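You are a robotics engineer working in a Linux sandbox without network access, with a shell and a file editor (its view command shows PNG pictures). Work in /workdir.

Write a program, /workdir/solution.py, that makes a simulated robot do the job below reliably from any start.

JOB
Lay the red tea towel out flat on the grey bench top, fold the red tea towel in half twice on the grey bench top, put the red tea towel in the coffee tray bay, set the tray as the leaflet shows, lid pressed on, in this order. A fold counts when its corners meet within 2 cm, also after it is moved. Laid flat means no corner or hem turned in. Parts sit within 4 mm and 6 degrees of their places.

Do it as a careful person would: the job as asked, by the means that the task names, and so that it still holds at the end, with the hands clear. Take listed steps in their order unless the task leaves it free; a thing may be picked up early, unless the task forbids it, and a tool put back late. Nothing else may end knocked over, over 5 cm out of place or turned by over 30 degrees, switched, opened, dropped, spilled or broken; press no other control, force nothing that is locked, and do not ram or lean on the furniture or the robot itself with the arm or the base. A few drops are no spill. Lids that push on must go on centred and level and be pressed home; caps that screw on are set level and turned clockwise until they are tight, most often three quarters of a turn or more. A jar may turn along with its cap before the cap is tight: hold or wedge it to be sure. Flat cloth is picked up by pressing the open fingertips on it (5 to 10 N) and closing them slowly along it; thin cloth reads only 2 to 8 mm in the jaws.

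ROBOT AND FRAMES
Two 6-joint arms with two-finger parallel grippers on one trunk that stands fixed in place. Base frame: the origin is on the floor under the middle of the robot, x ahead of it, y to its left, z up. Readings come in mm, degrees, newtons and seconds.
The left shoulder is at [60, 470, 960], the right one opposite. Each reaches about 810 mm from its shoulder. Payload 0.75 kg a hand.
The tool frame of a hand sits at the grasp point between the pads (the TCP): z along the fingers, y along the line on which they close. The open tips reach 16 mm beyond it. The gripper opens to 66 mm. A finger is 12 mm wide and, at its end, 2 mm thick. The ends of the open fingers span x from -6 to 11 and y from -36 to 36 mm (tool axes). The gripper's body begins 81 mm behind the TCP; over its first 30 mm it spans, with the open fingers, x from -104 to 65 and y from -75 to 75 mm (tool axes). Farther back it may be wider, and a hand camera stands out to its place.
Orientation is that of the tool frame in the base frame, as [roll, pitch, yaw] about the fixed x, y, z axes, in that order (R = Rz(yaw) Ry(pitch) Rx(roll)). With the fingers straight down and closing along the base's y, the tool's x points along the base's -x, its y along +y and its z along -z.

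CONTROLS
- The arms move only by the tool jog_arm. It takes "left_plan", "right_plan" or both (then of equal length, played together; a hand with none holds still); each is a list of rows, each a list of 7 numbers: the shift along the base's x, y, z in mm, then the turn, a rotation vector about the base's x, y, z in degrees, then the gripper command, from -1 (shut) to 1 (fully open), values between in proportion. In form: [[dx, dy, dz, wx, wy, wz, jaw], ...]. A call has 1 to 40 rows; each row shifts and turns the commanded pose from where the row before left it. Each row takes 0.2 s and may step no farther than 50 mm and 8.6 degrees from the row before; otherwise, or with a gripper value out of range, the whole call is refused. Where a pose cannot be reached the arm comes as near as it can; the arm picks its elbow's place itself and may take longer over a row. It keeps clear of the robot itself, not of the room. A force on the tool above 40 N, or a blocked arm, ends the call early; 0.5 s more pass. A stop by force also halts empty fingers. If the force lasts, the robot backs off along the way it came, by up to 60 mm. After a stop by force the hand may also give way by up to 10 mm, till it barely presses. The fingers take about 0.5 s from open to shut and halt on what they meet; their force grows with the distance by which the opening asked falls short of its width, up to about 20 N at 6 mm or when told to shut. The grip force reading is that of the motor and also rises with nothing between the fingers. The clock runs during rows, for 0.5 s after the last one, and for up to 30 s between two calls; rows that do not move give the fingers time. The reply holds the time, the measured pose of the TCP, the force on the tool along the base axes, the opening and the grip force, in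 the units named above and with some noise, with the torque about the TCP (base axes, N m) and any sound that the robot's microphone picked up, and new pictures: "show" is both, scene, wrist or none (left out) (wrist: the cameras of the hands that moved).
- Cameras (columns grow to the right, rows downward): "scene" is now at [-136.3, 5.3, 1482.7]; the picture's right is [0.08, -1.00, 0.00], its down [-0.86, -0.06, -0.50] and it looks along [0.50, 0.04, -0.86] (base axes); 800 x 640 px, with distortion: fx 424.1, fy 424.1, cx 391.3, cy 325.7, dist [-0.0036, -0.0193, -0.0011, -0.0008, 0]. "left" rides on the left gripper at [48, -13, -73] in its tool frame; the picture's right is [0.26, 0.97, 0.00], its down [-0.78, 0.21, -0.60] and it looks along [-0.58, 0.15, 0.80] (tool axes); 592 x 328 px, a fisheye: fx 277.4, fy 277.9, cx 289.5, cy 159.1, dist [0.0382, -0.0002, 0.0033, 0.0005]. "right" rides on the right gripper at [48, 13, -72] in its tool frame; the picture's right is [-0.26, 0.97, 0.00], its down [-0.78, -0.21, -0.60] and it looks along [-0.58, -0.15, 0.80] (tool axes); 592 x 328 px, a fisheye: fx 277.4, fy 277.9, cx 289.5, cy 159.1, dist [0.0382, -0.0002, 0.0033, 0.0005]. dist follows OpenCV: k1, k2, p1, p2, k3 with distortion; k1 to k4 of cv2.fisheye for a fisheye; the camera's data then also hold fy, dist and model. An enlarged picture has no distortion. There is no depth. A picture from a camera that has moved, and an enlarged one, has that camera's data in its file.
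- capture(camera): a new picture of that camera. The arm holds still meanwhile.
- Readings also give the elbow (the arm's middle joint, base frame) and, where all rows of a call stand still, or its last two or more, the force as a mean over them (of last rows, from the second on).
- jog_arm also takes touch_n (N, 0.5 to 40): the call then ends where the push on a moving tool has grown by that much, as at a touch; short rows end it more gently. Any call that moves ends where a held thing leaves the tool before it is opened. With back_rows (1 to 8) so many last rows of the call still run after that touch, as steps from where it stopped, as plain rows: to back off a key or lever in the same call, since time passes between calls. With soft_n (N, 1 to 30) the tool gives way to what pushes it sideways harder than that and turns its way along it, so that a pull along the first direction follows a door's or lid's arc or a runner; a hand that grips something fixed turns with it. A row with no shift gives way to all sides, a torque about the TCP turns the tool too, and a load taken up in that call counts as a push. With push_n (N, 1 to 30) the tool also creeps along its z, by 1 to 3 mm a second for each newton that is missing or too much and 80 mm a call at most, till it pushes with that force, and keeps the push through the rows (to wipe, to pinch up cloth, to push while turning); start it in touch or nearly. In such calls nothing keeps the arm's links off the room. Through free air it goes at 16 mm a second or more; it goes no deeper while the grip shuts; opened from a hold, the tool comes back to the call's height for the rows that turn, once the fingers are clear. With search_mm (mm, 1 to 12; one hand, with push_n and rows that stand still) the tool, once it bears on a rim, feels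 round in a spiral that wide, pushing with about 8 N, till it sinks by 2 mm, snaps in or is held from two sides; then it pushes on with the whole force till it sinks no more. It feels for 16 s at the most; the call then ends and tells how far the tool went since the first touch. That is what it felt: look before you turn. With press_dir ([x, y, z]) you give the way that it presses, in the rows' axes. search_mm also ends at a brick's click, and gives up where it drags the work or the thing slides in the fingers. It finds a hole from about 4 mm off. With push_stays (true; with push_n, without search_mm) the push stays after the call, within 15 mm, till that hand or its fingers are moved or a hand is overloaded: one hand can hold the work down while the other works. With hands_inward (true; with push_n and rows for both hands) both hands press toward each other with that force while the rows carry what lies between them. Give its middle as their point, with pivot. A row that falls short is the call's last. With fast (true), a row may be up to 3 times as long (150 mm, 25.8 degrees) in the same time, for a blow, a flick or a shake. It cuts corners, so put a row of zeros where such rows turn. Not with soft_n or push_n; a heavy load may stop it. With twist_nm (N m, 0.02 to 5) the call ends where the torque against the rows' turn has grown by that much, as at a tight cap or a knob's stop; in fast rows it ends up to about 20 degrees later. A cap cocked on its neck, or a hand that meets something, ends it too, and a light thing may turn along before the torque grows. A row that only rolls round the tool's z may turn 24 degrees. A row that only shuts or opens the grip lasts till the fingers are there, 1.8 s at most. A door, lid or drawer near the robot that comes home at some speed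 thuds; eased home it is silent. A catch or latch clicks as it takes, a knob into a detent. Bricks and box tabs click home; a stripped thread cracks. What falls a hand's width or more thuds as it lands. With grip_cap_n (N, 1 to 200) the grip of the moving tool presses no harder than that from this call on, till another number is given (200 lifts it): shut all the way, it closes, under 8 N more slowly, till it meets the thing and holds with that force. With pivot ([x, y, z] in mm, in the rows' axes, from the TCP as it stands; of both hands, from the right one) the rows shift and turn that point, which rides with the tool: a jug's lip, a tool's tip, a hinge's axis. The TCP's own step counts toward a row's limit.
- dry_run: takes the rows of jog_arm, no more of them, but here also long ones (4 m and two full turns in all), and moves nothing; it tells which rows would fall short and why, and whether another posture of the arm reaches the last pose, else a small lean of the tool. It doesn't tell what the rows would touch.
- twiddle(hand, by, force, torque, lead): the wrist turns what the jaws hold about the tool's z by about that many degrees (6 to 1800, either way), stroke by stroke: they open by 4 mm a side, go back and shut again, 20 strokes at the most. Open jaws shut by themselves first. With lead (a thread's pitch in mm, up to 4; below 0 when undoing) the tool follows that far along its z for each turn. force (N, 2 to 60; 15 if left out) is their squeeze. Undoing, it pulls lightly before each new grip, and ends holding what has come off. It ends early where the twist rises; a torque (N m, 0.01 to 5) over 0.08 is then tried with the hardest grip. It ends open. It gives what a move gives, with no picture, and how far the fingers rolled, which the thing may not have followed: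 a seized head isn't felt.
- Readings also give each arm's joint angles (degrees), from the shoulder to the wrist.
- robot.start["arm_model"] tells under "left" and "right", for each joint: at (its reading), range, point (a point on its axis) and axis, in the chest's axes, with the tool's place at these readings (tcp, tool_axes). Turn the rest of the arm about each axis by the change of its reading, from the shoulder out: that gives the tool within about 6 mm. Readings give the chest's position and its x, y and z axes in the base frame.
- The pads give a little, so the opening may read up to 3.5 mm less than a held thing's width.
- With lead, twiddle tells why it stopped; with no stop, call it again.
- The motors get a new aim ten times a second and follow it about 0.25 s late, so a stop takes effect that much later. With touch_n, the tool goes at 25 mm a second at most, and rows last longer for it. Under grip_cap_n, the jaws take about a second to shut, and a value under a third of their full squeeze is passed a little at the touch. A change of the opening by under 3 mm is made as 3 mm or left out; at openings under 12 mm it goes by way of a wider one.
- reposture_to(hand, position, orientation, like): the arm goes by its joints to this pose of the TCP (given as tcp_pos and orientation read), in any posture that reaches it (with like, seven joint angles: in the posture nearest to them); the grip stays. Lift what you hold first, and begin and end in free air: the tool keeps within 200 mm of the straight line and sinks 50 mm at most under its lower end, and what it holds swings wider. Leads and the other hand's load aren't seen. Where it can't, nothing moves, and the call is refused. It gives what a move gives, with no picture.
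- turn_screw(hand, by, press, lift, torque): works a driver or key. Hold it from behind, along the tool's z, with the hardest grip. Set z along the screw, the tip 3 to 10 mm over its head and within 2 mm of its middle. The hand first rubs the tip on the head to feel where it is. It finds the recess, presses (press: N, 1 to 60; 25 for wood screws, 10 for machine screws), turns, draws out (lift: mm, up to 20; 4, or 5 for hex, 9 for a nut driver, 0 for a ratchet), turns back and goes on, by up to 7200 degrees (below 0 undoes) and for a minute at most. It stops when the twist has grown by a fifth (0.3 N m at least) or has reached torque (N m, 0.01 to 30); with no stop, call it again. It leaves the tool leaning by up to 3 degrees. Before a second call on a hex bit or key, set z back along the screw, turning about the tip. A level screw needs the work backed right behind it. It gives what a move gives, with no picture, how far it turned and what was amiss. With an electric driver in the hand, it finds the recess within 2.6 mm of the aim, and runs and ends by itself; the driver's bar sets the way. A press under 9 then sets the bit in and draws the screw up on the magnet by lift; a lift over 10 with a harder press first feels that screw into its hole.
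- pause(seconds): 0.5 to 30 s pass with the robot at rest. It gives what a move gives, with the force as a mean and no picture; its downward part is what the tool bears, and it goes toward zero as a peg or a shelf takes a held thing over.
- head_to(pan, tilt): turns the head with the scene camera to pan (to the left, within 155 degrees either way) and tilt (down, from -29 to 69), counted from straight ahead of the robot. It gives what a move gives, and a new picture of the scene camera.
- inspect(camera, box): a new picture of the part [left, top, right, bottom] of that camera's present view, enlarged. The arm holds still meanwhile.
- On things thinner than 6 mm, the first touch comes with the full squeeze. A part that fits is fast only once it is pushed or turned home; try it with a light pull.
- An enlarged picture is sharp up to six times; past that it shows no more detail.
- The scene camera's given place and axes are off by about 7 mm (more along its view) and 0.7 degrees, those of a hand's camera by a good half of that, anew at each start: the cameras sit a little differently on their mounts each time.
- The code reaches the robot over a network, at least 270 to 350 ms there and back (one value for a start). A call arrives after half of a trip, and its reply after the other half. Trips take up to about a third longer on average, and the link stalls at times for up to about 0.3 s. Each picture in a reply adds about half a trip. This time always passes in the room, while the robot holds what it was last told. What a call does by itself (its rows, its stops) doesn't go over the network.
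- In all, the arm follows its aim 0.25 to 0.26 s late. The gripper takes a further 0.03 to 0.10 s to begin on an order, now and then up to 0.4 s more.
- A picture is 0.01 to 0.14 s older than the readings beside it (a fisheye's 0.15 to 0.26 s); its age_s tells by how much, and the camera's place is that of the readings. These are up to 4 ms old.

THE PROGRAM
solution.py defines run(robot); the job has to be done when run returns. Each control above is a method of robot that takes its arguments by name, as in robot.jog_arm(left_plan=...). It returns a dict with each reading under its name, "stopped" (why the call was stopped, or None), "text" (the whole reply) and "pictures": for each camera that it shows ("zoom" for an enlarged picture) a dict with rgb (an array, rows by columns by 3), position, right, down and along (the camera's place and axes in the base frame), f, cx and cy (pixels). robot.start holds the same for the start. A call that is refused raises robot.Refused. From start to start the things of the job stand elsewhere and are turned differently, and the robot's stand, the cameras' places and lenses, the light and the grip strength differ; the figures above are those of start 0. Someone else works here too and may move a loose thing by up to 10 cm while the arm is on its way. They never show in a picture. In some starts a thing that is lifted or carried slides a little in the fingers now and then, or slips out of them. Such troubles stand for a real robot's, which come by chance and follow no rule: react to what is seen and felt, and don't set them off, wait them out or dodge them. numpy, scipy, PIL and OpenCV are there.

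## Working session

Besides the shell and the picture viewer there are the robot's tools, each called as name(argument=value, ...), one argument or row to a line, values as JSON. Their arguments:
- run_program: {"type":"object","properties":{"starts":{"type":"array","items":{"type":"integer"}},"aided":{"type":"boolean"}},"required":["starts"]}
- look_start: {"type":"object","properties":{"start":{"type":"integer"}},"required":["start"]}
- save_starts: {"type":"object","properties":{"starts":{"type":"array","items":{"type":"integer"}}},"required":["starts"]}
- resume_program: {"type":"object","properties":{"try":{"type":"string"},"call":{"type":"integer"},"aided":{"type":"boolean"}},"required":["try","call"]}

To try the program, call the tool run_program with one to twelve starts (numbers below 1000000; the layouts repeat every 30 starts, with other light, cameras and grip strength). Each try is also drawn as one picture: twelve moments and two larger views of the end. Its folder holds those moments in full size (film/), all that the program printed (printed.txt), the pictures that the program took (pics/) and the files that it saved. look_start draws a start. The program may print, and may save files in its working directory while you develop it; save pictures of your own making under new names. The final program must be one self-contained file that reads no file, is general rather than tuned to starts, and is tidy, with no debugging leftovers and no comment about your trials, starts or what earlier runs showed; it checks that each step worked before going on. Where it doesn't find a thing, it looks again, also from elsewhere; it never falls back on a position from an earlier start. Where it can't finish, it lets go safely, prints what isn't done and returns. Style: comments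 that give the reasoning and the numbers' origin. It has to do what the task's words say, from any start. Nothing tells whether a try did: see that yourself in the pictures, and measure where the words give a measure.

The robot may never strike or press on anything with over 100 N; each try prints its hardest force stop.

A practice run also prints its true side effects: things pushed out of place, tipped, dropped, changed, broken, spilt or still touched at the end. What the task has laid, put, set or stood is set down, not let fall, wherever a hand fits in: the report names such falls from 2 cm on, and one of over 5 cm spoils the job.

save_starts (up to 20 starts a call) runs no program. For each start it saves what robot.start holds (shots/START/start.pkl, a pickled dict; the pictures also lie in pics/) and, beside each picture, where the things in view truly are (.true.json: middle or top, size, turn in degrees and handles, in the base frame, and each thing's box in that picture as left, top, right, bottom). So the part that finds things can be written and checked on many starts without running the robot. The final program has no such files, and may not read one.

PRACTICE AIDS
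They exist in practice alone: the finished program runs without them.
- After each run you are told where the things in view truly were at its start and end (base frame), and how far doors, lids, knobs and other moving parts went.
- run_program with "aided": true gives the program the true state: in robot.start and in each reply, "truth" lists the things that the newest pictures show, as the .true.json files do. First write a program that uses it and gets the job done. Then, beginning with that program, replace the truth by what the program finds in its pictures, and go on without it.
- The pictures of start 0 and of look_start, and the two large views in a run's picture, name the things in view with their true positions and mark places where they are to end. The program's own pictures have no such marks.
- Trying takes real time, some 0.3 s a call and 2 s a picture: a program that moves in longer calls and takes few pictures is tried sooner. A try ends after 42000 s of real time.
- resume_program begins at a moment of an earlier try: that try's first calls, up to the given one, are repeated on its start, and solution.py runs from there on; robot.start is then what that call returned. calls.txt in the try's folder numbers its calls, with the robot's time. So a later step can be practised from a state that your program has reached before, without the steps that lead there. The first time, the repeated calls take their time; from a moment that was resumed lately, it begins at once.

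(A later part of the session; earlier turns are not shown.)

```bash
cd /workdir; cat dev/head.py dev/core.py
```

```text
"""Lay a tea towel flat, fold it twice, put it in the tray's bay, and set the tray as its leaflet shows.

Everything is found by the cameras. The head maps the bench; each hand then aims by its own camera,
because the arms' readings are off by millimetres and degrees. Each step is checked before the next begins.
"""
import copy

import cv2
import numpy as np
from scipy import ndimage
from scipy.optimize import least_squares, linear_sum_assignment
from scipy.spatial.transform import Rotation

# ---------------------------------------------------------------------------
# Geometry (mm, degrees, base frame)
# ---------------------------------------------------------------------------

UP = np.array([0.0, 0.0, 1.0])


def vec(*a):
    return np.array(a, float)


def unit(v):
    v = np.asarray(v, float)
    return v / (np.linalg.norm(v) + 1e-12)


def flat(v):
    return vec(v[0], v[1], 0)


def at_height(p, z):
    return vec(p[0], p[1], z)


def dist(a, b):
    """Distance as seen from above."""
    return float(np.hypot(a[0] - b[0], a[1] - b[1]))


def heading(v):
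    return float(np.degrees(np.arctan2(v[1], v[0])))


def toward(deg):
    return vec(np.cos(np.radians(deg)), np.sin(np.radians(deg)), 0)


def wrap(deg):
    return (deg + 180) % 360 - 180


def turn(axis, deg):
    return Rotation.from_rotvec(unit(axis) * deg, degrees=True).as_matrix()


def about_y(deg):
    return turn([0, 1, 0], deg)


def about_z(deg):
    return turn(UP, deg)


def rotation_vector(R):
    return Rotation.from_matrix(R).as_rotvec(degrees=True)


def between(R0, R1, t):
    return Rotation.from_rotvec(rotation_vector(R1 @ R0.T) * t, degrees=True).as_matrix() @ R0


def down(camera_side):
    """Fingers straight down, the hand camera (tool x) toward the given heading."""
    return about_z(camera_side + 180) @ about_y(180)


def leaning(R, way, deg):
    """R with the fingertips swung toward the horizontal direction `way`."""
    return turn(np.cross(flat(way), UP), deg) @ R


# ---------------------------------------------------------------------------
# Cameras
# ---------------------------------------------------------------------------

class View:
    """One picture with the geometry of the camera that took it."""

    def __init__(self, pic):
        self.rgb = np.ascontiguousarray(pic["rgb"])
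        self.position = np.array(pic["position"], float)
        self.axes = np.column_stack([pic["right"], pic["down"], pic["along"]]).astype(float)
        self.f = vec(pic["f"], pic.get("fy", pic["f"]))
        self.centre = vec(pic["cx"], pic["cy"])
        self.k = np.array(pic.get("dist", np.zeros(5)), float)
        self.fisheye = pic.get("model") == "fisheye"

    def corrected(self, error):
        """The same picture from a camera shifted (mm) and turned (degrees) about its own axes."""
        view = copy.copy(self)
        view.position = self.position + self.axes @ error[:3]
        view.axes = self.axes @ Rotation.from_rotvec(error[3:], degrees=True).as_matrix()
        return view

    def _bend(self, xy):
        x, y = xy[..., 0], xy[..., 1]
        k1, k2, p1, p2, k3 = self.k
        r2 = x * x + y * y
        s = 1 + r2 * (k1 + r2 * (k2 + r2 * k3))
        return np.stack([x * s + 2 * p1 * x * y + p2 * (r2 + 2 * x * x),
                         y * s + p1 * (r2 + 2 * y * y) + 2 * p2 * x * y], -1)

    def _spread(self, t):
        return 1 + sum(k * t ** (2 * i + 2) for i, k in enumerate(self.k))

    def pixel(self, points):
        d = (np.asarray(points, float) - self.position) @ self.axes
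        if self.fisheye:
            r = np.hypot(d[..., 0], d[..., 1]) + 1e-9
            t = np.arctan2(r, d[..., 2])
            xy = d[..., :2] * (t * self._spread(t) / r)[..., None]
        else:
            xy = self._bend(d[..., :2] / np.maximum(d[..., 2:], 1e-3))
        return self.centre + self.f * xy

    def ray(self, uv):
        seen = (np.asarray(uv, float) - self.centre) / self.f
        if self.fisheye:
            r = np.linalg.norm(seen, axis=-1, keepdims=True) + 1e-9
            t = r
            for _ in range(6):
                t = r / self._spread(t)
            d = np.concatenate([seen / r * np.sin(t), np.cos(t)], -1)
        else:
            xy = seen
            for _ in range(6):
                xy = xy + seen - self._bend(xy)
            d = np.concatenate([xy, np.ones_like(xy[..., :1])], -1)
            d /= np.linalg.norm(d, axis=-1, keepdims=True)
        return d @ self.axes.T

    def on_level(self, uv, z):
        d = self.ray(uv)
        return self.position + d * ((z - self.position[2]) / np.minimum(d[..., 2], -1e-3))[..., None]

    def box(self, point, size):
        """The part of the picture around a point, `size` pixels wide."""
        whole = np.array(self.rgb.shape[1::-1])
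        half = np.minimum(vec(size, 0.8 * size), whole) / 2
        middle = np.clip(self.pixel(point), half, whole - half)
        return [int(a) for a in (*(middle - half), *(middle + half))]


# ---------------------------------------------------------------------------
# Arms
# ---------------------------------------------------------------------------

# Link lengths and the upper arm's crank, as robot.start["arm_model"] gives them.
UPPER_ARM, FOREARM, HAND, CRANK = 305.9, 300.0, 200.0, 11.31
TIP = 16.0          # the fingertips reach this far beyond the TCP
TIPS = vec(4, 0, TIP)
# Outline of a finger's end as its camera sees it (tool axes, y from the jaw's face), measured in a hand picture.
FINGER = np.array([[13.2, 8.5, -4], [9, 1, TIP], [9, 0.3, TIP], [-1, 0.3, TIP], [-5.4, 0.3, -9]])
FULL_WIDTH = 66.0
# Half the play that friction leaves between aim and reading in waist, shoulder and elbow.
PLAY = vec(0.25, 0.58, 0.48)
# The joints' stiffness in N mm per degree, which matches how the force grows when the hand presses.
STIFFNESS = vec(750, 4600, 4000, 175, 650, 175)


class Arm:
    """One arm. Every move is planned from the measured pose, with the joints' play taken up."""

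    def __init__(self, bot, name):
        self.bot, self.name = bot, name
        self.side = 1 if name == "left" else -1
        self.shoulder = vec(60, 470 * self.side, 960)
        self.slack = np.zeros(3)    # the side of its play on which each joint rests, -1 to 1
        self.strain = np.zeros(6)   # how far each joint's command lies beyond it while the hand bears on something
        self.jaw = 1.0 if self.width > 30 else -1.0
        self.camera_error = np.zeros(6)

    p = property(lambda self: np.array(self.bot.now[self.name + "_tcp_pos"], float))
    R = property(lambda self: Rotation.from_euler("xyz", self.bot.now[self.name + "_orientation"], degrees=True).as_matrix())
    tips = property(lambda self: self.p + self.R @ TIPS)
    width = property(lambda self: self.bot.now[self.name + "_gripper_width"])
    force = property(lambda self: np.array(self.bot.now[self.name + "_ft_force"], float))

    def bearing(self, p):
        return heading(flat(p) - self.shoulder)

    def radial(self, p, pitch, roll=0):
        """The tool in the arm's own plane: pitch 0 is level, 90 down; roll 0 has the camera below."""
        return about_z(self.bearing(p)) @ about_y(90 + pitch) @ about_z(roll)

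    def joints(self, p, R):
        """Waist, shoulder, elbow, forearm roll, wrist pitch and wrist roll for a pose."""
        w = p - HAND * R[:, 2] - self.shoulder
        d = min(np.linalg.norm(w), UPPER_ARM + FOREARM - 0.01)
        lift = np.degrees(np.arccos((UPPER_ARM ** 2 + d * d - FOREARM ** 2) / (2 * UPPER_ARM * d)))
        bend = np.degrees(np.arccos((d * d - UPPER_ARM ** 2 - FOREARM ** 2) / (2 * UPPER_ARM * FOREARM)))
        waist = heading(w)
        shoulder = np.degrees(np.arctan2(np.hypot(w[0], w[1]), w[2])) - lift - CRANK
        M = (about_z(waist) @ about_y(shoulder + bend + CRANK)).T @ R
        pitch, roll = np.degrees(np.arccos(np.clip(M[2, 2], -1, 1))), heading(M[:, 2])
        N = (about_z(roll) @ about_y(pitch)).T @ M
        return vec(waist, shoulder, bend + CRANK, roll, pitch, heading(N[:, 0]))

    def pose(self, q):
        waist = about_z(q[0])
        fore = waist @ about_y(q[1] + q[2])
        R = fore @ about_z(q[3]) @ about_y(q[4]) @ about_z(q[5])
        upper = waist @ about_y(q[1] + CRANK)
        return self.shoulder + UPPER_ARM * upper[:, 2] + FOREARM * fore[:, 2] + HAND * R[:, 2], R

    def reaches(self, p, R):
        """True with a few degrees in hand at the shoulder (70), elbow and wrist (126, 175) limits."""
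        q = self.joints(p, R)
        return q[1] < 66 and q[2] > 28 and abs(q[3]) < 168 and 8 < q[4] < 121 and abs(q[5]) < 168

    def _aim(self, p, R):
        """The command that brings the arm to rest at a pose, given its sag and its play."""
        q = self.joints(p, R) + self.strain
        q[:3] += vec(0, -0.0022 * dist(p, self.shoulder), -0.5) + PLAY * self.slack
        return self.pose(q)

    def aims(self, way):
        """Commands for the present pose and for each (p, R) of a way."""
        p0, R0 = self.p, self.R
        out = [self._aim(p0, R0)]
        self.strain = np.zeros(6)
        for p, R in way:
            p, R = np.asarray(p, float), R0 if R is None else R
            t = 1 - min(1.0, 15 / (np.linalg.norm(p - p0) + 1e-6))
            change = (self.joints(p, R) - self.joints(p0 + (p - p0) * t, between(R0, R, t)))[:3]
            self.slack = np.where(np.abs(change) > 0.09, np.sign(change), self.slack)
            out.append(self._aim(p, R))
            p0, R0 = p, R
        return out

    def arc(self, p, R, n=8, start=None):
        """Waypoints along which all joints turn evenly, so that the wrist never flips."""
        q0, q1 = self.joints(*(start or (self.p, self.R))), self.joints(p, R)
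        return [self.pose(q0 + (q1 - q0) * t) for t in np.linspace(0, 1, n + 1)[1:]]

    def move(self, *way, **how):
        return self.bot.move({self: way}, **how)

    def go(self, p, R=None, **how):
        return self.move((p, R), **how)

    def load(self, force):
        """Press with the fingertips by so much more. Each joint takes up just its share, so they do not skid."""
        q = self.joints(self.p, self.R)
        levers = np.array([(p + R @ TIPS - self.tips) / np.radians(0.1) for p, R in map(self.pose, q + 0.1 * np.eye(6))])
        p0, R0 = self.pose(q + self.strain)
        self.strain = self.strain + levers @ force / STIFFNESS
        p1, R1 = self.pose(q + self.strain)
        if self.rows([[*(p1 - p0) / 3, *rotation_vector(R1 @ R0.T) / 3, self.jaw]] * 3 + still(self, 3))["stopped"]:
            self.strain = np.zeros(6)
        return self.strain.any()

    def settle(self, p, R, within=1.5, tries=4, **how):
        """Go to a pose and correct until the reading agrees with it."""
        for _ in range(tries):
            self.go(p, R, **how)
            if np.linalg.norm(self.p - p) < within:
                break

    def rows(self, rows, **options):
        return self.bot.rows({self: rows}, **options)

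    def grip(self, width, **options):
        return self.rows([[0, 0, 0, 0, 0, 0, jaw_for(width)]], **options)

    def swing(self, p, R, **how):
        return self.move(*self.arc(p, R), **how)

    def look(self):
        return View(self.bot.call("capture", camera=self.name)["pictures"][self.name]).corrected(self.camera_error)

    def zoom(self, point, size):
        reply = self.bot.call("inspect", camera=self.name, box=self.look().box(point, size))
        return View(reply["pictures"]["zoom"]).corrected(self.camera_error)

    def calibrate(self):
        """Find the open fingertips in the hand's picture and put its camera right by them.

        The fingers are dark, so this needs something lighter behind them; it tells whether that was so."""
        view = View(self.bot.call("capture", camera=self.name)["pictures"][self.name])
        light = np.log(cv2.GaussianBlur(view.rgb.max(2).astype(np.float32), (0, 0), 0.7) + 10)
        points, seen, search = [], [], 26
        for side in (-1, 1):
            outline = self.p + ((FINGER + [0, self.width / 2, 0]) * [1, side, 1]) @ self.R.T
            uv = view.pixel(outline)
            left, top = origin = np.floor(uv.min(0)).astype(int) - 5
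            columns, rows = np.ceil(uv.max(0)).astype(int) + 6 - origin
            edge = np.zeros((rows, columns), np.float32)
            for a, b in zip(uv[:-1], uv[1:]):
                outward = 1.5 * side * unit([a[1] - b[1], b[0] - a[0]])
                for point in np.linspace(a, b, 2 * int(np.linalg.norm(b - a)) + 2):
                    for sign in (1, -1):
                        edge[tuple(np.round(point + sign * outward - origin).astype(int)[::-1])] += sign
            window = light[top - search:top + rows + search, left - search:left + columns + search]
            _, contrast, _, at = cv2.minMaxLoc(cv2.matchTemplate(window, edge / edge.clip(0).sum(), cv2.TM_CCORR))
            if contrast < 0.4:
                return False
            points.append(outline[2])
            seen.append(uv[2] + at - search)
        likely = vec(2.5, 2.5, 4, 0.35, 0.35, 0.35)     # the size of the mount's errors, as specified
        self.camera_error = least_squares(
            lambda e: np.concatenate([(view.corrected(e).pixel(points) - seen).ravel(), e / likely]), np.zeros(6)).x
        return True


def still(arm, n):
    return [[0, 0, 0, 0, 0, 0, arm.jaw]] * n


def jaw_for(width):
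    return float(np.clip(2 * width / FULL_WIDTH - 1, -1, 1))


class Undone(Exception):
    """A step did not come out as it should."""


class Bot:
    """The robot with its latest readings."""

    def __init__(self, robot):
        self.robot = robot
        self.now = dict(robot.start)
        self.scene = self.facing = None
        self.scene_error = np.zeros(6)
        self.left, self.right = Arm(self, "left"), Arm(self, "right")

    clock = property(lambda self: self.now["clock"])

    def call(self, control, **arguments):
        reply = getattr(self.robot, control)(**arguments)
        self.now.update(reply)
        if "scene" in reply.get("pictures", {}):
            self.scene = View(reply["pictures"]["scene"]).corrected(self.scene_error)
        return reply

    def rows(self, plans, **options):
        for arm, rows in plans.items():
            arm.jaw = rows[-1][6]
        return self.call("jog_arm", **{arm.name + "_plan": np.array(rows, float).tolist() for arm, rows in plans.items()},
                         **options)

    def move(self, ways, step=35, twist=7.5, width=None, **options):
        """Move one arm or both in step through their waypoints; `step` is mm per 0.2 s row."""
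        aims = {arm: arm.aims(way) for arm, way in ways.items()}
        plans = {arm: [] for arm in ways}
        for i in range(len(next(iter(ways.values())))):
            legs = {arm: np.concatenate([a[i + 1][0] - a[i][0], rotation_vector(a[i + 1][1] @ a[i][1].T)])
                    for arm, a in aims.items()}
            n = int(np.ceil(max(max(np.linalg.norm(leg[:3]) / step, np.linalg.norm(leg[3:]) / twist, 1)
                                for leg in legs.values())))
            for arm, leg in legs.items():
                if width is not None:
                    arm.jaw = jaw_for(width)
                plans[arm] += [(leg / n).tolist() + [arm.jaw]] * n
        for first in range(0, len(next(iter(plans.values()))), 40):
            reply = self.rows({arm: rows[first:first + 40] for arm, rows in plans.items()}, **options)
            if reply["stopped"]:
                break
        return reply

    def face(self, pan, tilt):
        if (pan, tilt) != self.facing:
            self.call("head_to", pan=pan, tilt=tilt)
            self.facing = pan, tilt

    def zoom(self, point, size):
        """An enlarged picture, `size` scene pixels wide, around a point."""
        reply = self.call("inspect", camera="scene", box=self.scene.box(point, size))
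        return View(reply["pictures"]["zoom"]).corrected(self.scene_error)


def look_for(bot, name, pan, tilt, find):
    """What `find` returns with the head turned so. Where it finds nothing, the head looks again from either side."""
    for aside, lower in ((0, 0), (20, 4), (-20, -4)):
        bot.face(pan + aside, tilt + lower)
        try:
            found = find()
        except Undone:
            continue
        if found is not None:
            bot.face(pan, tilt)
            return found
    raise Undone(name + " is not in sight")
```

```bash
cd /workdir; cat dev/cloth.py
```

```text
# ---------------------------------------------------------------------------
# Handling cloth
# ---------------------------------------------------------------------------

AHEAD = vec(1, 0, 0)
SCOOP_WIDTH = 64
# The hands may truly be 25 mm closer than they read, and a slack hem flops back. The cloth takes that much stretch at 2 N.
PULL = 25


def pressing(newtons):
    return dict(push_n=newtons, press_dir=[0, 0, -1])


def holding(arm):
    """Empty jaws shut to 0.0 mm, or stop short of that with no force. One layer of cloth reads 1 to 2 mm."""
    return arm.jaw < -0.9 and arm.width > 0.3 and arm.bot.now[arm.name + "_grasp_force"] > 0.8


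def keep(*arms):
    if not all(map(holding, arms)):
        L('   widths',[a.width for a in arms]) #D
        raise Undone("the towel left the fingers")


def travel(arm, p, R, height=880):
    """A way to a pose: straight up to a height that clears everything on the bench, across, and down."""
    start = at_height(arm.p, max(arm.p[2], height)), arm.R
    return [start, *arm.arc(at_height(p, max(p[2], height)), R, start=start), (p, R)]


def reaching(arm, tips, R):
    """The pose with the fingertips at a point, swung outward from R only as far as the reach demands."""
    for lean in range(0, 60, 3):
        Q = leaning(R, toward(arm.bearing(tips)), lean)
        roll = arm.joints(tips - Q @ TIPS, Q)[5]
        Q = Q @ about_z(np.clip(roll, -165, 165) - roll)
        if arm.reaches(tips - Q @ TIPS, Q):
            break
    return tips - Q @ TIPS, Q


def upright(arm, spot, closing, tilts=(-9, 6), side=None):
    """Fingers closing along a level direction, leaning about it only as far as the reach demands."""
    if side is None:
        side = max(heading(closing) + vec(90, -90), key=lambda side: abs(wrap(side - arm.bearing(spot))))
    outward = toward(side) * np.sign(toward(side) @ (spot - arm.shoulder))
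    for lean in range(0, 46, 3):
        R = leaning(down(side), outward, lean)
        if all(arm.reaches(at_height(spot, BENCH - 4) - TIP * R[:, 2], leaning(R, closing, tilt)) for tilt in tilts):
            return R
    raise Undone("it lies out of reach")


def park(bot, *arms):
    """Take hands to the sides, out of the head's view."""
    ways = {}
    for arm in arms:
        p = vec(300, 680 * arm.side, 1040)
        ways[arm] = travel(arm, p, arm.radial(p, 90, np.clip(arm.joints(arm.p, arm.R)[5], -90, 90)), 900)
    bot.move(ways, step=48, twist=8.4)


def try_pinch(bot, hems, Rs, thick):
    Rs, touch, plans = dict(Rs), {}, {}

    def over(arm, height, tilt=0):
        R = leaning(Rs[arm], hems[arm].inward, tilt)
        return at_height(hems[arm].spot, height) - R @ TIPS, R

    def aim(arm):
        slope = Rs[arm][2, 1] * flat(Rs[arm][:, 1])
        hems[arm].align(arm.look(), 25, lambda p: touch[arm] + (p - arm.tips) @ slope)
    bot.move({arm: travel(arm, *over(arm, BENCH + 45, -9), 880 if dist(arm.tips, hem.spot) > 50 else 0)
              for arm, hem in hems.items()}, width=FULL_WIDTH, step=45)
    for arm, hem in hems.items():
        arm.calibrate()
        hem.align(arm.look(), 32)
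    for arm, hem in hems.items():
        # The hand's true lean is off by some degrees, and a finger that hovers catches nothing. So it lands
        # on its inner finger and rolls over until the torque tells that the outer one bears too.
        arm.move(over(arm, BENCH + 25, -9), over(arm, BENCH + 13, -9), step=12, width=hem.width + 6)
        arm.rows(still(arm, 6), **pressing(6))
        arm.rows([[0, 0, 0, *(0.8 * np.cross(hem.inward, UP)), arm.jaw]] * 23, twist_nm=0.15, **pressing(6))
        hem.lv=rotation_vector(arm.R@Rs[arm].T)@np.cross(hem.inward,UP) #D
        Rs[arm], touch[arm] = arm.R, arm.tips[2]
        arm.move((arm.p + 20 * UP, None), over(arm, touch[arm] + 14), step=12, width=hem.width)
    for arm, hem in hems.items():
        aim(arm)
        arm.settle(*over(arm, touch[arm] + 6), step=8)
        L('    ',arm.name[0],'shift',hem.shift[:2],'level %.1f z %.0f'%(hem.lv,touch[arm])) #D
        # Closing, the hand follows so that the inner finger keeps its place, and rolls to keep the outer one down.
        widths = np.append(np.linspace(arm.width, 12, 7), [0, 0, 0])
        rolls = np.diff(np.degrees(thick / np.maximum(widths, 14)))
        plans[arm] = still(arm, 8) + [[*(hem.sweep * less / 2 * hem.inward), *(roll * np.cross(hem.inward, UP)), jaw_for(width)]
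                                      for less, roll, width in zip(-np.diff(widths), rolls, widths[1:])]
    bot.rows(plans, **pressing(max(hem.push for hem in hems.values())))
    bot.move({arm: [(arm.p + hem.rise * UP, None)] for arm, hem in hems.items()}, step=8)
    [held(a,hems[a]) for a in hems] #D


def pinch(bot, hems, Rs=None, thick=0.2, tries=4):
    """Pinch the cloth, {arm: Hem}, and raise it a little. A hand that comes up empty tries again further in."""
    Rs = Rs or {arm: upright(arm, hem.spot, hem.inward) for arm, hem in hems.items()}
    for _ in range(tries):
        try_pinch(bot, hems, Rs, thick)
        hems = {arm: hem for arm, hem in hems.items() if not holding(arm)}
        if not hems:
            return
        for hem in hems.values():
            hem.depth += 2
    raise Undone("the cloth could not be pinched")


def lower_finger(R):
    """From the TCP to the tip of the lower finger, with the jaws open for scooping."""
    return R @ (TIPS - vec(0, np.sign(R[2, 1]) * SCOOP_WIDTH / 2, 0))


def lower_tip(arm):
    return arm.p + lower_finger(arm.R)


def shut_on_lower(arm):
    """Shut the jaws while the hand follows, so that the lower finger keeps its place under the cloth."""
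    widths, lower = np.append(np.linspace(SCOOP_WIDTH, 12, 6), [0, 0, 0]), unit(lower_tip(arm) - arm.tips)
    closing = [[*(less / 2 * lower), 0, 0, 0, jaw_for(width)] for less, width in zip(-np.diff(widths), widths[1:])]
    arm.rows(closing + [[0, 0, 0, 0, 0, 0, -1]] * 2)


def try_trace(arm, hem, R, holder, entry, under):
    def at(along, depth, z, aside=0):
        Q = leaning(leaning(R, hem.leg, aside), hem.inward, 45)
        return at_height(hem.corner + along * hem.leg + depth * hem.inward, z) - lower_finger(Q), Q
    arm.move(*travel(arm, *at(5, -30, BENCH + 30)), width=FULL_WIDTH, step=45)
    arm.calibrate()
    hem.align(arm.look(), 55)
    hem.corner[0] = max(hem.corner[0], 325)     # any nearer, the leaning hand would meet the platform
    # Beside the holder the hand also leans away from it, and the finger feels for the bench before it goes under.
    entry = min(entry, (holder.tips - hem.corner) @ hem.leg - 20)
    arm.move(at(entry - 45, -26, BENCH + 34, 28), at(entry - 45, -26, BENCH + 18, 28), width=SCOOP_WIDTH, step=28)
    arm.rows(still(arm, 8), **pressing(3))
    floor = lower_tip(arm)[2]
    off = hem_offset(arm.look(), at_height(hem.corner + (entry - 60) * hem.leg, floor), hem.inward)
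    arm.move(at(entry - 40, off - 22, floor + 12, 28), at(entry, off - 22, floor + 4, 28), step=9)
    off = max(off, -4)      # a raised hem looks nearer than it is
    arm.go(*at(entry, off + under, floor + 2, 28), step=7, **pressing(2))
    o = ' E%d' % on_finger(arm)[0] #D
    # The finger runs 3 cm in from the hem and with its tip ahead. Otherwise it turns the hem over like a plough.
    along, depth = 62, 31 + off / 4
    arm.move(at(entry - 12, off + under + 3, floor + 7, 28),
             at(max(along + 15, entry - 70), (off + 31 + depth) / 2, floor + 8), step=8)
    o += ' M%d' % on_finger(arm)[0] #D
    # The last stretch goes by sight, until the corner shows 3 cm beside the finger.
    for look in range(8):
        arm.go(*at(along, depth, floor + 6, -15), step=8)
        lies, beside = on_finger(arm)
        o += ' %d,%d' % (beside, lies) #D
        if look == 0 and lies < 3:      # the finger has not got under: the hem has to be held higher and tauter
            holder.go(*reaching(holder, holder.tips + 15 * (hem.leg + UP), holder.R), step=8)
            break
        depth -= np.clip(lies - 28, 0, 12)
        if beside < 35:
            arm.go(*at(along, depth, floor + 6), step=8)
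            shut_on_lower(arm)
            break
        along -= min(beside - 29, 11)
    L(_n[0], '   trace', arm.name[0], hem.shift[:2], 'floor %.0f entry %.0f off %.0f end %.0f %.0f:' % (floor, entry, off, along, depth), o, 'w', arm.width) #D
    return holding(arm)


def trace(arm, hem, R, holder, entry, under):
    """Take a corner by its faces. `entry` mm from it the holder raises the hem; there a finger goes `under` it and runs along."""
    for _ in range(2):
        if try_trace(arm, hem, R, holder, entry, under):
            return
        arm.grip(SCOOP_WIDTH)
        arm.go(arm.p - 45 * arm.R[:, 2], step=12)
        keep(holder)
    raise Undone("a corner could not be scooped up")


class Pair:
    """Both hands on one edge of the towel, moved as one."""

    def __init__(self, bot, span, Rs, bite=24):
        """`Rs` are the hands' orientations for when the edge runs from right to left; they hold it `bite` mm deep."""
        self.bot, self.span, self.Rs, self.bite, self.arms = bot, span, Rs, bite, (bot.left, bot.right)
        self.splay = 0      # leaning apart by some degrees, the hands draw the hem itself taut, and it cannot flop over

    def pose(self, arm, tips, ahead, lean):
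        R = leaning(self.Rs[arm], toward(-90 * arm.side), self.splay)
        return reaching(arm, tips, about_z(ahead) @ leaning(R, AHEAD, lean))

    def go(self, *way, **how):
        """Waypoints are (the middle between the fingertips, the heading square to the edge, the lean along it)."""
        self.bot.move({arm: [self.pose(arm, middle + arm.side * self.span / 2 * toward(ahead + 90), ahead, lean)
                             for middle, ahead, lean in way] for arm in self.arms}, **how)
        keep(*self.arms)


def drag(bot, paths):
    """Slide the towel under the shut fingertips, {arm: ten points}. Its layers cling to each other more than to the bench."""
    def pose(arm, p, z):
        return reaching(arm, at_height(p, z), leaning(down(arm.bearing(p) + 180), toward(arm.bearing(p)), 12))
    bot.move({arm: travel(arm, *pose(arm, path[0], BENCH + 40)) for arm, path in paths.items()}, width=0, step=45)
    bot.move({arm: [pose(arm, path[0], BENCH + 12)] for arm, path in paths.items()}, step=10)
    bot.rows({arm: still(arm, 8) for arm in paths}, **pressing(3))
    for k in (1, 4, 7):
        bot.move({arm: [pose(arm, p, arm.tips[2]) for p in path[k:k + 3]] for arm, path in paths.items()}, step=4, **pressing(3))
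    bot.move({arm: [(arm.p + 45 * UP, None)] for arm in paths}, step=12)
    park(bot, *paths)


def stroke_off(bot, width, way, path):
    """Both hands open and leave by a path of (mm on, mm up). The rear fingers lay down the flap that stood in the jaws."""
    arms = bot.left, bot.right
    bot.move({arm: [(arm.p, None)] for arm in arms}, width=width)
    bot.call("pause", seconds=0.5)
    bot.move({arm: [reaching(arm, arm.tips + on * way + up * UP, arm.R) for on, up in path] for arm in arms}, step=9)
    park(bot, *arms)


def hang(bot, holder, twist):
    """Hold the towel up so that its lowest corner is at a handy height, and return about where that is."""
    def hold(z):
        p = vec(350, 30 * holder.side, z)
        holder.swing(p, about_z(twist * holder.side) @ holder.radial(p, (1400 - z) * 0.18), step=25)
        bot.call("pause", seconds=1)
        keep(holder)
    hold(1400)
    below = holder.p[2] - neck(bot.zoom(at_height(holder.p, 1120), 440), holder.p)[2]
    hold(np.clip(1150 + below, 1340, 1480))
    return at_height(holder.p, max(holder.p[2] - below, 1020))


def catch_pose(arm, p):
    return about_z(-20 * arm.side) @ arm.radial(p, -25, 180)


def wait_pose(arm):
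    p = at_height(arm.shoulder + 420 * toward(-38 * arm.side), 1150)
    return p, catch_pose(arm, p)


def neck(view, near):
    """The middle of the hanging towel 20 mm above its lowest point, on the upright plane through `near`."""
    points = hanging_outline(view, near)
    low, across = lowest(points), np.cross(UP, unit(flat(near - view.position)))
    band = (points[(np.abs(points[:, 2] - low[2] - 20) < 3) & (np.hypot(*(points - low)[:, :2].T) < 60)] - low) @ across
    return low + 20 * UP + across * (band.min(initial=20) + band.max(initial=-20)) / 2


def catch(bot, arm, holder, twist, deeper):
    """Take the lowest corner of the hanging towel. Returns how far below the holder it hung, or 0."""
    spot = hang(bot, holder, twist)
    plumb = holder.p
    R = catch_pose(arm, spot)
    ahead = unit(flat(R[:, 2]))
    across = np.cross(UP, ahead)
    # The hand's true place is centimetres off up here, so it goes by its own camera: four looks from
    # side to side, of which only those count that show the corner between the fingers.
    origins, rays = [], []
    for _ in range(9):
        arm.go(spot - 110 * ahead + (0, 25, -42, 42)[len(rays)] * across - 30 * UP, R, width=FULL_WIDTH)
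        view = arm.look()
        try:
            seen = neck(view, spot)
        except Undone:      # it ends above the picture
            seen = at_height(plumb, spot[2] + 50)
        if abs((view.position + 95 * unit(seen - view.position) - arm.p) @ R[:, 1]) < 27 and abs(seen[2] - spot[2]) < 45:
            origins.append(view.position)
            rays.append(unit(seen - view.position))
            seen = meet(origins, rays) if len(rays) > 1 else seen
        spot = np.clip(np.clip(seen, spot - 55, spot + 55), at_height(plumb - 130, 990), plumb + (130, 130, -90))
        if len(rays) == 4:
            break
    arm.go(spot - 50 * ahead - 42 * UP, R)
    grasp = neck(arm.look(), spot) + deeper * ahead
    arm.move((grasp - 45 * UP - 30 * ahead, R), (grasp - 45 * UP, R), (grasp - 15 * UP, R), step=20)
    arm.go(grasp, R, step=8)
    arm.grip(0)
    C=corners(bot); L(_n[0],'  catch',arm.name[0],spot,'len %.0f w %.1f'%(plumb[2]-spot[2],arm.width),'true d',np.sort(np.linalg.norm(C-holder.p,axis=1)).round()) #D
    if holding(arm):
        return plumb[2] - spot[2]
    arm.grip(FULL_WIDTH)
    arm.go(spot - 110 * ahead - 50 * UP, R)
    return 0


def hand_over(bot, holder, taker, length):
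    """The holder lets go, as far beside the other hand as the cloth between them allows, so that it falls clear.

    Returns the hand that has the towel then."""
    middle, half = vec(360, 0, 1250), vec(0, 0.91 * holder.side, 0.41) * np.clip(0.38 * length, 40, 120)
    high, low = middle + half, middle - half
    bot.move({holder: holder.arc(high, holder.radial(high, 30)), taker: taker.arc(low, taker.radial(low, 35, 60 * taker.side))})
    giver, keeper = (holder, taker) if holding(taker) else (taker, holder)
    giver.grip(FULL_WIDTH)
    giver.go(giver.p - 90 * toward(giver.bearing(giver.p)) + vec(0, 110 * giver.side - giver.p[1], 0))
    p = vec(380, 60 * keeper.side, 1320)
    keeper.swing(p, keeper.radial(p, 20))
    keep(keeper)
    return keeper
```

```bash
cd /workdir; cat dev/spread.py
```

```text
# ---------------------------------------------------------------------------
# The work place
# ---------------------------------------------------------------------------

WORK_VIEW = 8, 47       # the head's pan and tilt that take in all of the bench that the hands reach


class Site:
    """The tray, the leaflet, and the patch of bench where the towel is worked.

    Both hands reach the bench only where the tray stands, so the tray goes to the left for that time."""

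    def __init__(self, bot):
        self.bot = bot
        park(bot, bot.left, bot.right)
        self.home = self.tray = look_for(bot, "the tray", -5, 50, self.find_tray)
        self.leaflet = look_for(bot, "the leaflet", *WORK_VIEW, self.find_leaflet)
        x, y, _ = self.home
        self.edge = x - 150 - self.bench_beyond(vec(x - 150, y + 100, BENCH), -AHEAD)
        self.aside = y + np.clip(self.bench_beyond(vec(x + 170, y + 300, BENCH), toward(90)) + 120, 400, 545)
        # The near hem lies where the hands clear the platform, and the far one keeps off the leaflet's foot.
        self.near = max(self.edge + 25, min(297, self.leaflet[0] - 27 - WIDTH))
        self.middle = float(np.clip(0, y + 72, self.aside - 185 - LENGTH / 2 - 30))
        L('site',self.home,self.leaflet,'0.5 edge %.0f aside %.0f near %.0f middle %.0f'%(self.edge,self.aside-y,self.near,self.middle)) #D

    def find_tray(self):
        poses = lattice(range(330, 560, 8), range(-250, 150, 8), range(-8, 9, 4))
        return calibrate_scene(self.bot, search(Edges(self.bot.scene), TRAY_EDGES, poses, [5, 5, 2])[0])

    def find_leaflet(self):
        poses = self.home * (1, 1, 0) + lattice(range(130, 330, 8), range(-220, 60, 8), range(-12, 13, 3))
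        leaflet, merit = search(Edges(self.bot.scene), LEAFLET_EDGES, poses, [5, 5, 2])
        L('leaflet %.2f'%merit) #D
        return leaflet if merit > 0.25 else None

    def read_plan(self):
        self.bot.call("capture", camera="scene")
        leaflet = self.find_leaflet()
        if leaflet is None:
            return None
        self.leaflet = leaflet
        return read_leaflet(self.bot.zoom(placed(on_plan(BAY), leaflet), 130), leaflet)

    def bench_beyond(self, start, way):
        """How far the pale bench top shows from a point on it in a direction."""
        view = self.bot.scene
        band = grid(start + 300 * way, way, np.cross(UP, way), 300, 60)
        light = np.percentile(sample(view, view.rgb.min(2).astype(np.float32), band), 80, axis=1)
        return float(np.count_nonzero(light > 0.62 * np.percentile(light[:200], 90)))

    def towel(self):
        """The towel as the head sees it: first anywhere on the bench, then enlarged."""
        self.bot.call("capture", camera="scene")
        ring = Spread(self.bot.scene).ring
        pixels = self.bot.scene.pixel(ring)
        return Spread(self.bot.zoom((ring.min(0) + ring.max(0)) / 2, (np.ptp(pixels, axis=0) * (1, 1.25)).max() + 60))

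    def pull_tray(self, arm, wall, y):
        """Draw the tray along by the left (1) or the right (-1) wall until its middle is at y. Pushed, it would slew."""
        start = at_height(placed(vec(0, 182.5 * wall, 0), self.tray), 757)
        end = vec(self.home[0], y + 182.5 * wall, 759)
        def pose(tips):
            R = upright(arm, tips, toward(90), [0], 180)
            return tips - R @ TIPS, R
        arm.move(*travel(arm, *pose(start + 45 * UP)), width=56, step=45)
        arm.settle(*pose(start + 25 * UP), within=3, tries=2)
        arm.go(*pose(start), step=12)
        arm.grip(0, grip_cap_n=200)
        L(_n[0],'  tray w',arm.width) #D
        if arm.width > 3:
            arm.move(*[pose(tips) for tips in np.linspace(start, end, 7)[1:]], step=20)
            self.tray = vec(self.home[0], arm.tips[1] - 182.5 * wall, 0)
        arm.grip(24)
        arm.go(arm.p + 45 * UP, step=15)

    def see_tray(self):
        self.tray = look_for(self.bot, "the tray", WORK_VIEW[0] + 25 * (self.tray[1] > 200), WORK_VIEW[1],
                             lambda: find_tray(self.bot, self.tray))
        L('   tray seen',self.tray) #D
        self.bot.face(*WORK_VIEW)

    is_clear = property(lambda self: self.tray[1] > self.aside - 35)

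    def clear(self):
        """Take the tray aside."""
        for _ in range(4):
            if self.is_clear:
                return
            self.pull_tray(self.bot.left, 1, self.aside)
            park(self.bot, self.bot.left)
            self.see_tray()
        raise Undone("the tray would not slide aside")


# ---------------------------------------------------------------------------
# Laying the towel out
# ---------------------------------------------------------------------------

def pick_up(bot, site):
    """Pinch the towel wherever it lies. Returns the hand that holds it."""
    for attempt in range(6):
        heap = look_for(bot, "the towel", *WORK_VIEW, site.towel)
        spots = heap.ring.mean(0) + RANDOM.normal(0, 25 + 10 * attempt, (30, 3)) * (1, 1, 0)
        spot = max(spots, key=lambda p: min(heap.depth(p), 45) - 0.2 * dist(p, (400, p[1])))
        arm = bot.left if spot[1] > -40 else bot.right
        try:
            pinch(bot, {arm: Patch(spot, toward(arm.bearing(spot) + 90 + (0, 35, -35)[attempt % 3]))}, thick=2, tries=1)
            return arm
        except Undone:
            arm.grip(FULL_WIDTH)
            park(bot, arm)
    raise Undone("the towel could not be picked up")


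def take_diagonal(bot, site, holder):
    """Get two opposite corners into the hands. What hangs lowest is a corner, and from there the opposite one."""
    x, y, z = holder.tips   # it is lifted away from the bench's end, in case it slips
    holder.go(*reaching(holder, vec(x, min(y, 380), max(z, 1020)), holder.R), step=25)
    p = vec(380, np.clip(holder.p[1], -60, 280), 1350)
    holder.swing(p, holder.radial(p, 10), step=30)
    keep(holder)
    for _ in range(6):
        taker = bot.right if holder is bot.left else bot.left
        if holder is bot.right:
            site.clear()
        taker.swing(*wait_pose(taker), step=45, width=FULL_WIDTH)
        for twist, deeper in ((0, -4), (22, 6), (-20, -14), (10, 0)):
            length = catch(bot, taker, holder, twist + RANDOM.uniform(-8, 8), deeper)
            if length:
                break
        else:
            break
        if length > LENGTH + 8 and site.is_clear:
            return
        holder = hand_over(bot, holder, taker, length)
    raise Undone("two opposite corners could not be caught")


def lay_triangle(bot, site):
    """Stretch the diagonal and lay it down, both halves trailing."""
    arms = bot.left, bot.right
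    x, y = max(site.near, 290), max(site.middle, site.home[1] + 75)
    ways = {arm: vec(350, y + 130 * arm.side, 1200) for arm in arms}
    bot.move({arm: arm.arc(p, arm.radial(p, 25, -125 * arm.side)) for arm, p in ways.items()}, step=25)
    pair = Pair(bot, 455, {arm: down(-90 * arm.side) for arm in arms})
    bot.move({arm: arm.arc(*pair.pose(arm, vec(x + 30, y + 160 * arm.side, 1085), 0, 25)) for arm in arms}, step=25)
    pair.go((vec(x + 30, y, 1085), 0, 25), step=12)
    pair.go(*[(vec(x + dx, y, BENCH + z), 0, 25) for dx, z in ((-20, 250), (20, 200), (115, 115), (235, 35))], step=20)
    pair.span = 425     # let go under tension, the cloth would spring back in a heap
    pair.go((vec(x + 255, y, BENCH + 28), 0, 25), step=10)


def let_go(bot, arm):
    arm.grip(40)
    arm.move((arm.p + vec(0, 30 * arm.side, 10), None), (arm.p + vec(0, 30 * arm.side, 80), None))
    park(bot, arm)


def take_long_hem(bot, site):
    """Each tip of the triangle shares a long hem with the farther hand. The other hand takes the uppermost tip."""
    triangle, choices = site.towel(), []
    pt(bot,'triangle') #D
    for tip in triangle.corners:
        keeper, arm = sorted((bot.left, bot.right), key=lambda arm: -dist(arm.tips, tip.point))
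        legs = sorted(tip.legs, key=lambda leg: -leg @ (keeper.tips - tip.point))
        if 60 < tip.angle < 120 and tip.point[0] < keeper.tips[0] - 110 and 0.72 < dist(keeper.tips, tip.point) / LENGTH < 1.05:
            choices.append((hem_shows(triangle.view, tip.point, legs[0], 230), keeper, arm, Hem(tip.point, *legs, depth=26)))
            L('   tip',tip.point[:2],'ang %.0f blunt %.0f d %.0f shows %.2f'%(tip.angle,tip.blunt,dist(keeper.tips,tip.point),choices[-1][0])) #D
    shows, keeper, arm, hem = max(choices, key=lambda choice: choice[0], default=(0, None, None, None))
    if shows < 0.7:
        raise Undone("no tip of the triangle lies free")
    let_go(bot, arm)
    hem.sweep = 0
    pinch(bot, {arm: hem})
    return Pair(bot, LENGTH - hem.along - 10, {either: down(90 * arm.side) for either in (arm, keeper)})


def lay_sheet(bot, site, pair):
    """Hang the towel from its long hem and draw it down onto the bench, away from the robot.

    The way starts shallow, which bends the bottom hem back before it bears weight and could tuck under.
    It ends so low that the flap in the jaws cannot fall back beneath the fingers."""
    hang, span = WIDTH - pair.bite, pair.span

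    def at(x, z, lean=5):
        return vec(site.near + x, site.middle, BENCH + z), 0, lean
    pair.span, pair.splay = span - 20, 18
    pair.go(at(60, hang + 70, 0), step=25)
    pair.span = span + 3
    pair.go(at(-20, hang + 50, 0), step=15)
    bot.zoom(vec(site.near-20,site.middle,920),400); bites(bot) #D
    pair.go(at(-63, hang + 30), at(-63, hang + 14), step=12)
    bot.call("pause", seconds=1)
    pair.span, pair.splay = span + PULL, 0      # upright, for room beside the crockery
    pair.go(at(40, hang - 32, 0), at(hang - 30, 30, 0), at(hang - 12, 15, 0), step=15)
    bot.zoom(vec(430,site.middle,740),300); L('   span',(bot.left.tips-bot.right.tips)[1]-span) #D
    pair.span = span
    pair.go(at(hang - 4, 11), step=8)
    bot.zoom(vec(430,site.middle,740),300) #D
    stroke_off(bot, 16, AHEAD, [(22, 0), (38, 3), (38, 40)])
    return site.towel()


def flaws(sheet):
    """By how many mm the outline falls short of a flat towel's, at its worst corner or side."""
    a, b, c, d = corners = sheet.quad()
    sides = [due - dist(p.point, q.point) for due, p, q in ((LENGTH, a, b), (LENGTH, c, d), (WIDTH, a, c), (WIDTH, b, d))]
    L('   sides short',np.array(sides),'blunt',np.array([k.blunt for k in corners]),'ang',np.array([k.angle for k in corners]).round(),'area %.3f'%(sheet.area/LENGTH/WIDTH),len(sheet.corners)) #D
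    return max(*sides, *[2 * k.blunt for k in corners], 20 * (len(sheet.corners) - 4), 350 * (1 - sheet.area / LENGTH / WIDTH))


def near_hem(sheet):
    """The left and right end of the near long hem, and the direction from it onto the cloth."""
    a, b = (flat(corner.point) for corner in sheet.quad()[:2])
    if dist(a, b) < LENGTH - 45 or abs(heading(a - b) - 90) > 25 or sheet.area < 0.65 * LENGTH * WIDTH:
        raise Undone("the near hem does not lie free")
    return a, b, np.cross(unit(a - b), UP)


def take_near_hem(bot, site, sheet):
    """Take both corners of the near long hem by their faces. Pinched up, they would come out creased and uneven."""
    left, right = bot.left, bot.right
    a, b, u = near_hem(sheet)
    # A hand that leans for scooping reaches 140 mm back, and the platform begins at x = 196.
    drag(bot, {arm: np.linspace((a + b) / 2 + 120 * u + arm.side * 150 * unit(a - b),
                                vec(365 + 120, site.middle + arm.side * 153, 0), 10) for arm in (left, right)})
    a, b, u = near_hem(site.towel())
    pt(bot,'DRAGGED') #D
    v, ahead = unit(a - b), heading(u)
    Rs = {arm: down(90 * arm.side) for arm in (left, right)}
    # A pleat raises the hem for the first finger to go under. It draws each corner in by half its width.
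    pinch(bot, {left: Pleat(b + 205 * v, u)}, thick=0)
    tips, R = at_height(left.tips + 2 * u + 20 * v, BENCH + 58), leaning(leaning(down(ahead + 180), -v, 30), -u, 12)
    left.go(*reaching(left, tips, R), step=10)
    hems = {left: Hem(a - 25 * v - 15 * u, -v, u), right: Hem(b + 42 * v - 15 * u, v, u)}
    trace(right, hems[right], about_z(ahead) @ Rs[right], left, 140, 38)
    left.grip(40)
    tips, R = at_height(b + 20 * v + 21 * u, BENCH + 42), leaning(leaning(down(ahead - 90), v, 12), -u, 15)
    bot.move({left: [(left.p + 70 * UP + 30 * v, None)] * 2,
              right: [(right.p + 20 * UP, None), reaching(right, tips, R)]}, step=12)
    keep(right)
    trace(left, hems[left], about_z(ahead) @ Rs[left], right, 300, 28)
    pair = Pair(bot, LENGTH - 55, Rs, 27)
    pair.splay = 15
    pair.go((at_height((left.tips + right.tips) / 2, BENCH + 55), ahead, 0), step=12)
    for arm, hem in hems.items():
        hem.along = 22 + 0.7 * (overhang(arm) - 26)     # a hem that flares looks longer, and one that curls shorter
        held(arm, hem) #D
    pair.span = LENGTH - hems[left].along - hems[right].along
    return pair, hems


def one_hand(bot):
    """After a mishap: free all hands but one that still holds the towel, and return that one."""
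    holder = max((arm for arm in (bot.left, bot.right) if holding(arm)), key=lambda arm: RANDOM.random(), default=None)
    for arm in (bot.left, bot.right):
        if arm is not holder:
            let_go(bot, arm)
    return holder


def put_down(bot, site, holder):
    """Trail the hanging towel out on the free bench, to be picked up by another spot."""
    if holder and site.is_clear:
        high, low = vec(360, 0, 1280), vec(400, site.middle + 120 * holder.side, BENCH + 45)
        way = [(p, holder.radial(p, pitch)) for p, pitch in zip(np.linspace(high, low, 6), np.linspace(20, 70, 6))]
        holder.move(*holder.arc(*way[0]), *way[1:], step=25)
        let_go(bot, holder)


def shake_out(bot, site, holder):
    """From a heap, or from the one hand that holds it anyhow, get the towel's long hem into both hands."""
    try:
        take_diagonal(bot, site, holder or pick_up(bot, site))
    except Undone:
        put_down(bot, site, one_hand(bot))      # it hangs doubled, or with no corner at the bottom
        raise
    L(_n[0],'DIAGONAL',bot.clock) #D
    lay_triangle(bot, site)
    return take_long_hem(bot, site)


def lay_flat(bot, site, pair):
    """Laying it again by the near hem turns the towel over, so what was creased in the fingers then hangs free."""
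    for last in (False, False, False, True):
        sheet = lay_sheet(bot, site, pair)
        pt(bot,'SHEET') #D
        if P.get('loop'): flaws(sheet); pair, _ = take_near_hem(bot, site, sheet); L(_n[0],'NEAR HEM',bot.clock); continue #D
        if flaws(sheet) < 15:   # a flat towel's outline is within 10 mm, and the narrowest turned hem takes off 20
            return sheet
        if last:
            raise Undone("the towel does not lie flat")
        pair, _ = take_near_hem(bot, site, sheet)
        L(_n[0],'NEAR HEM',bot.clock) #D
```

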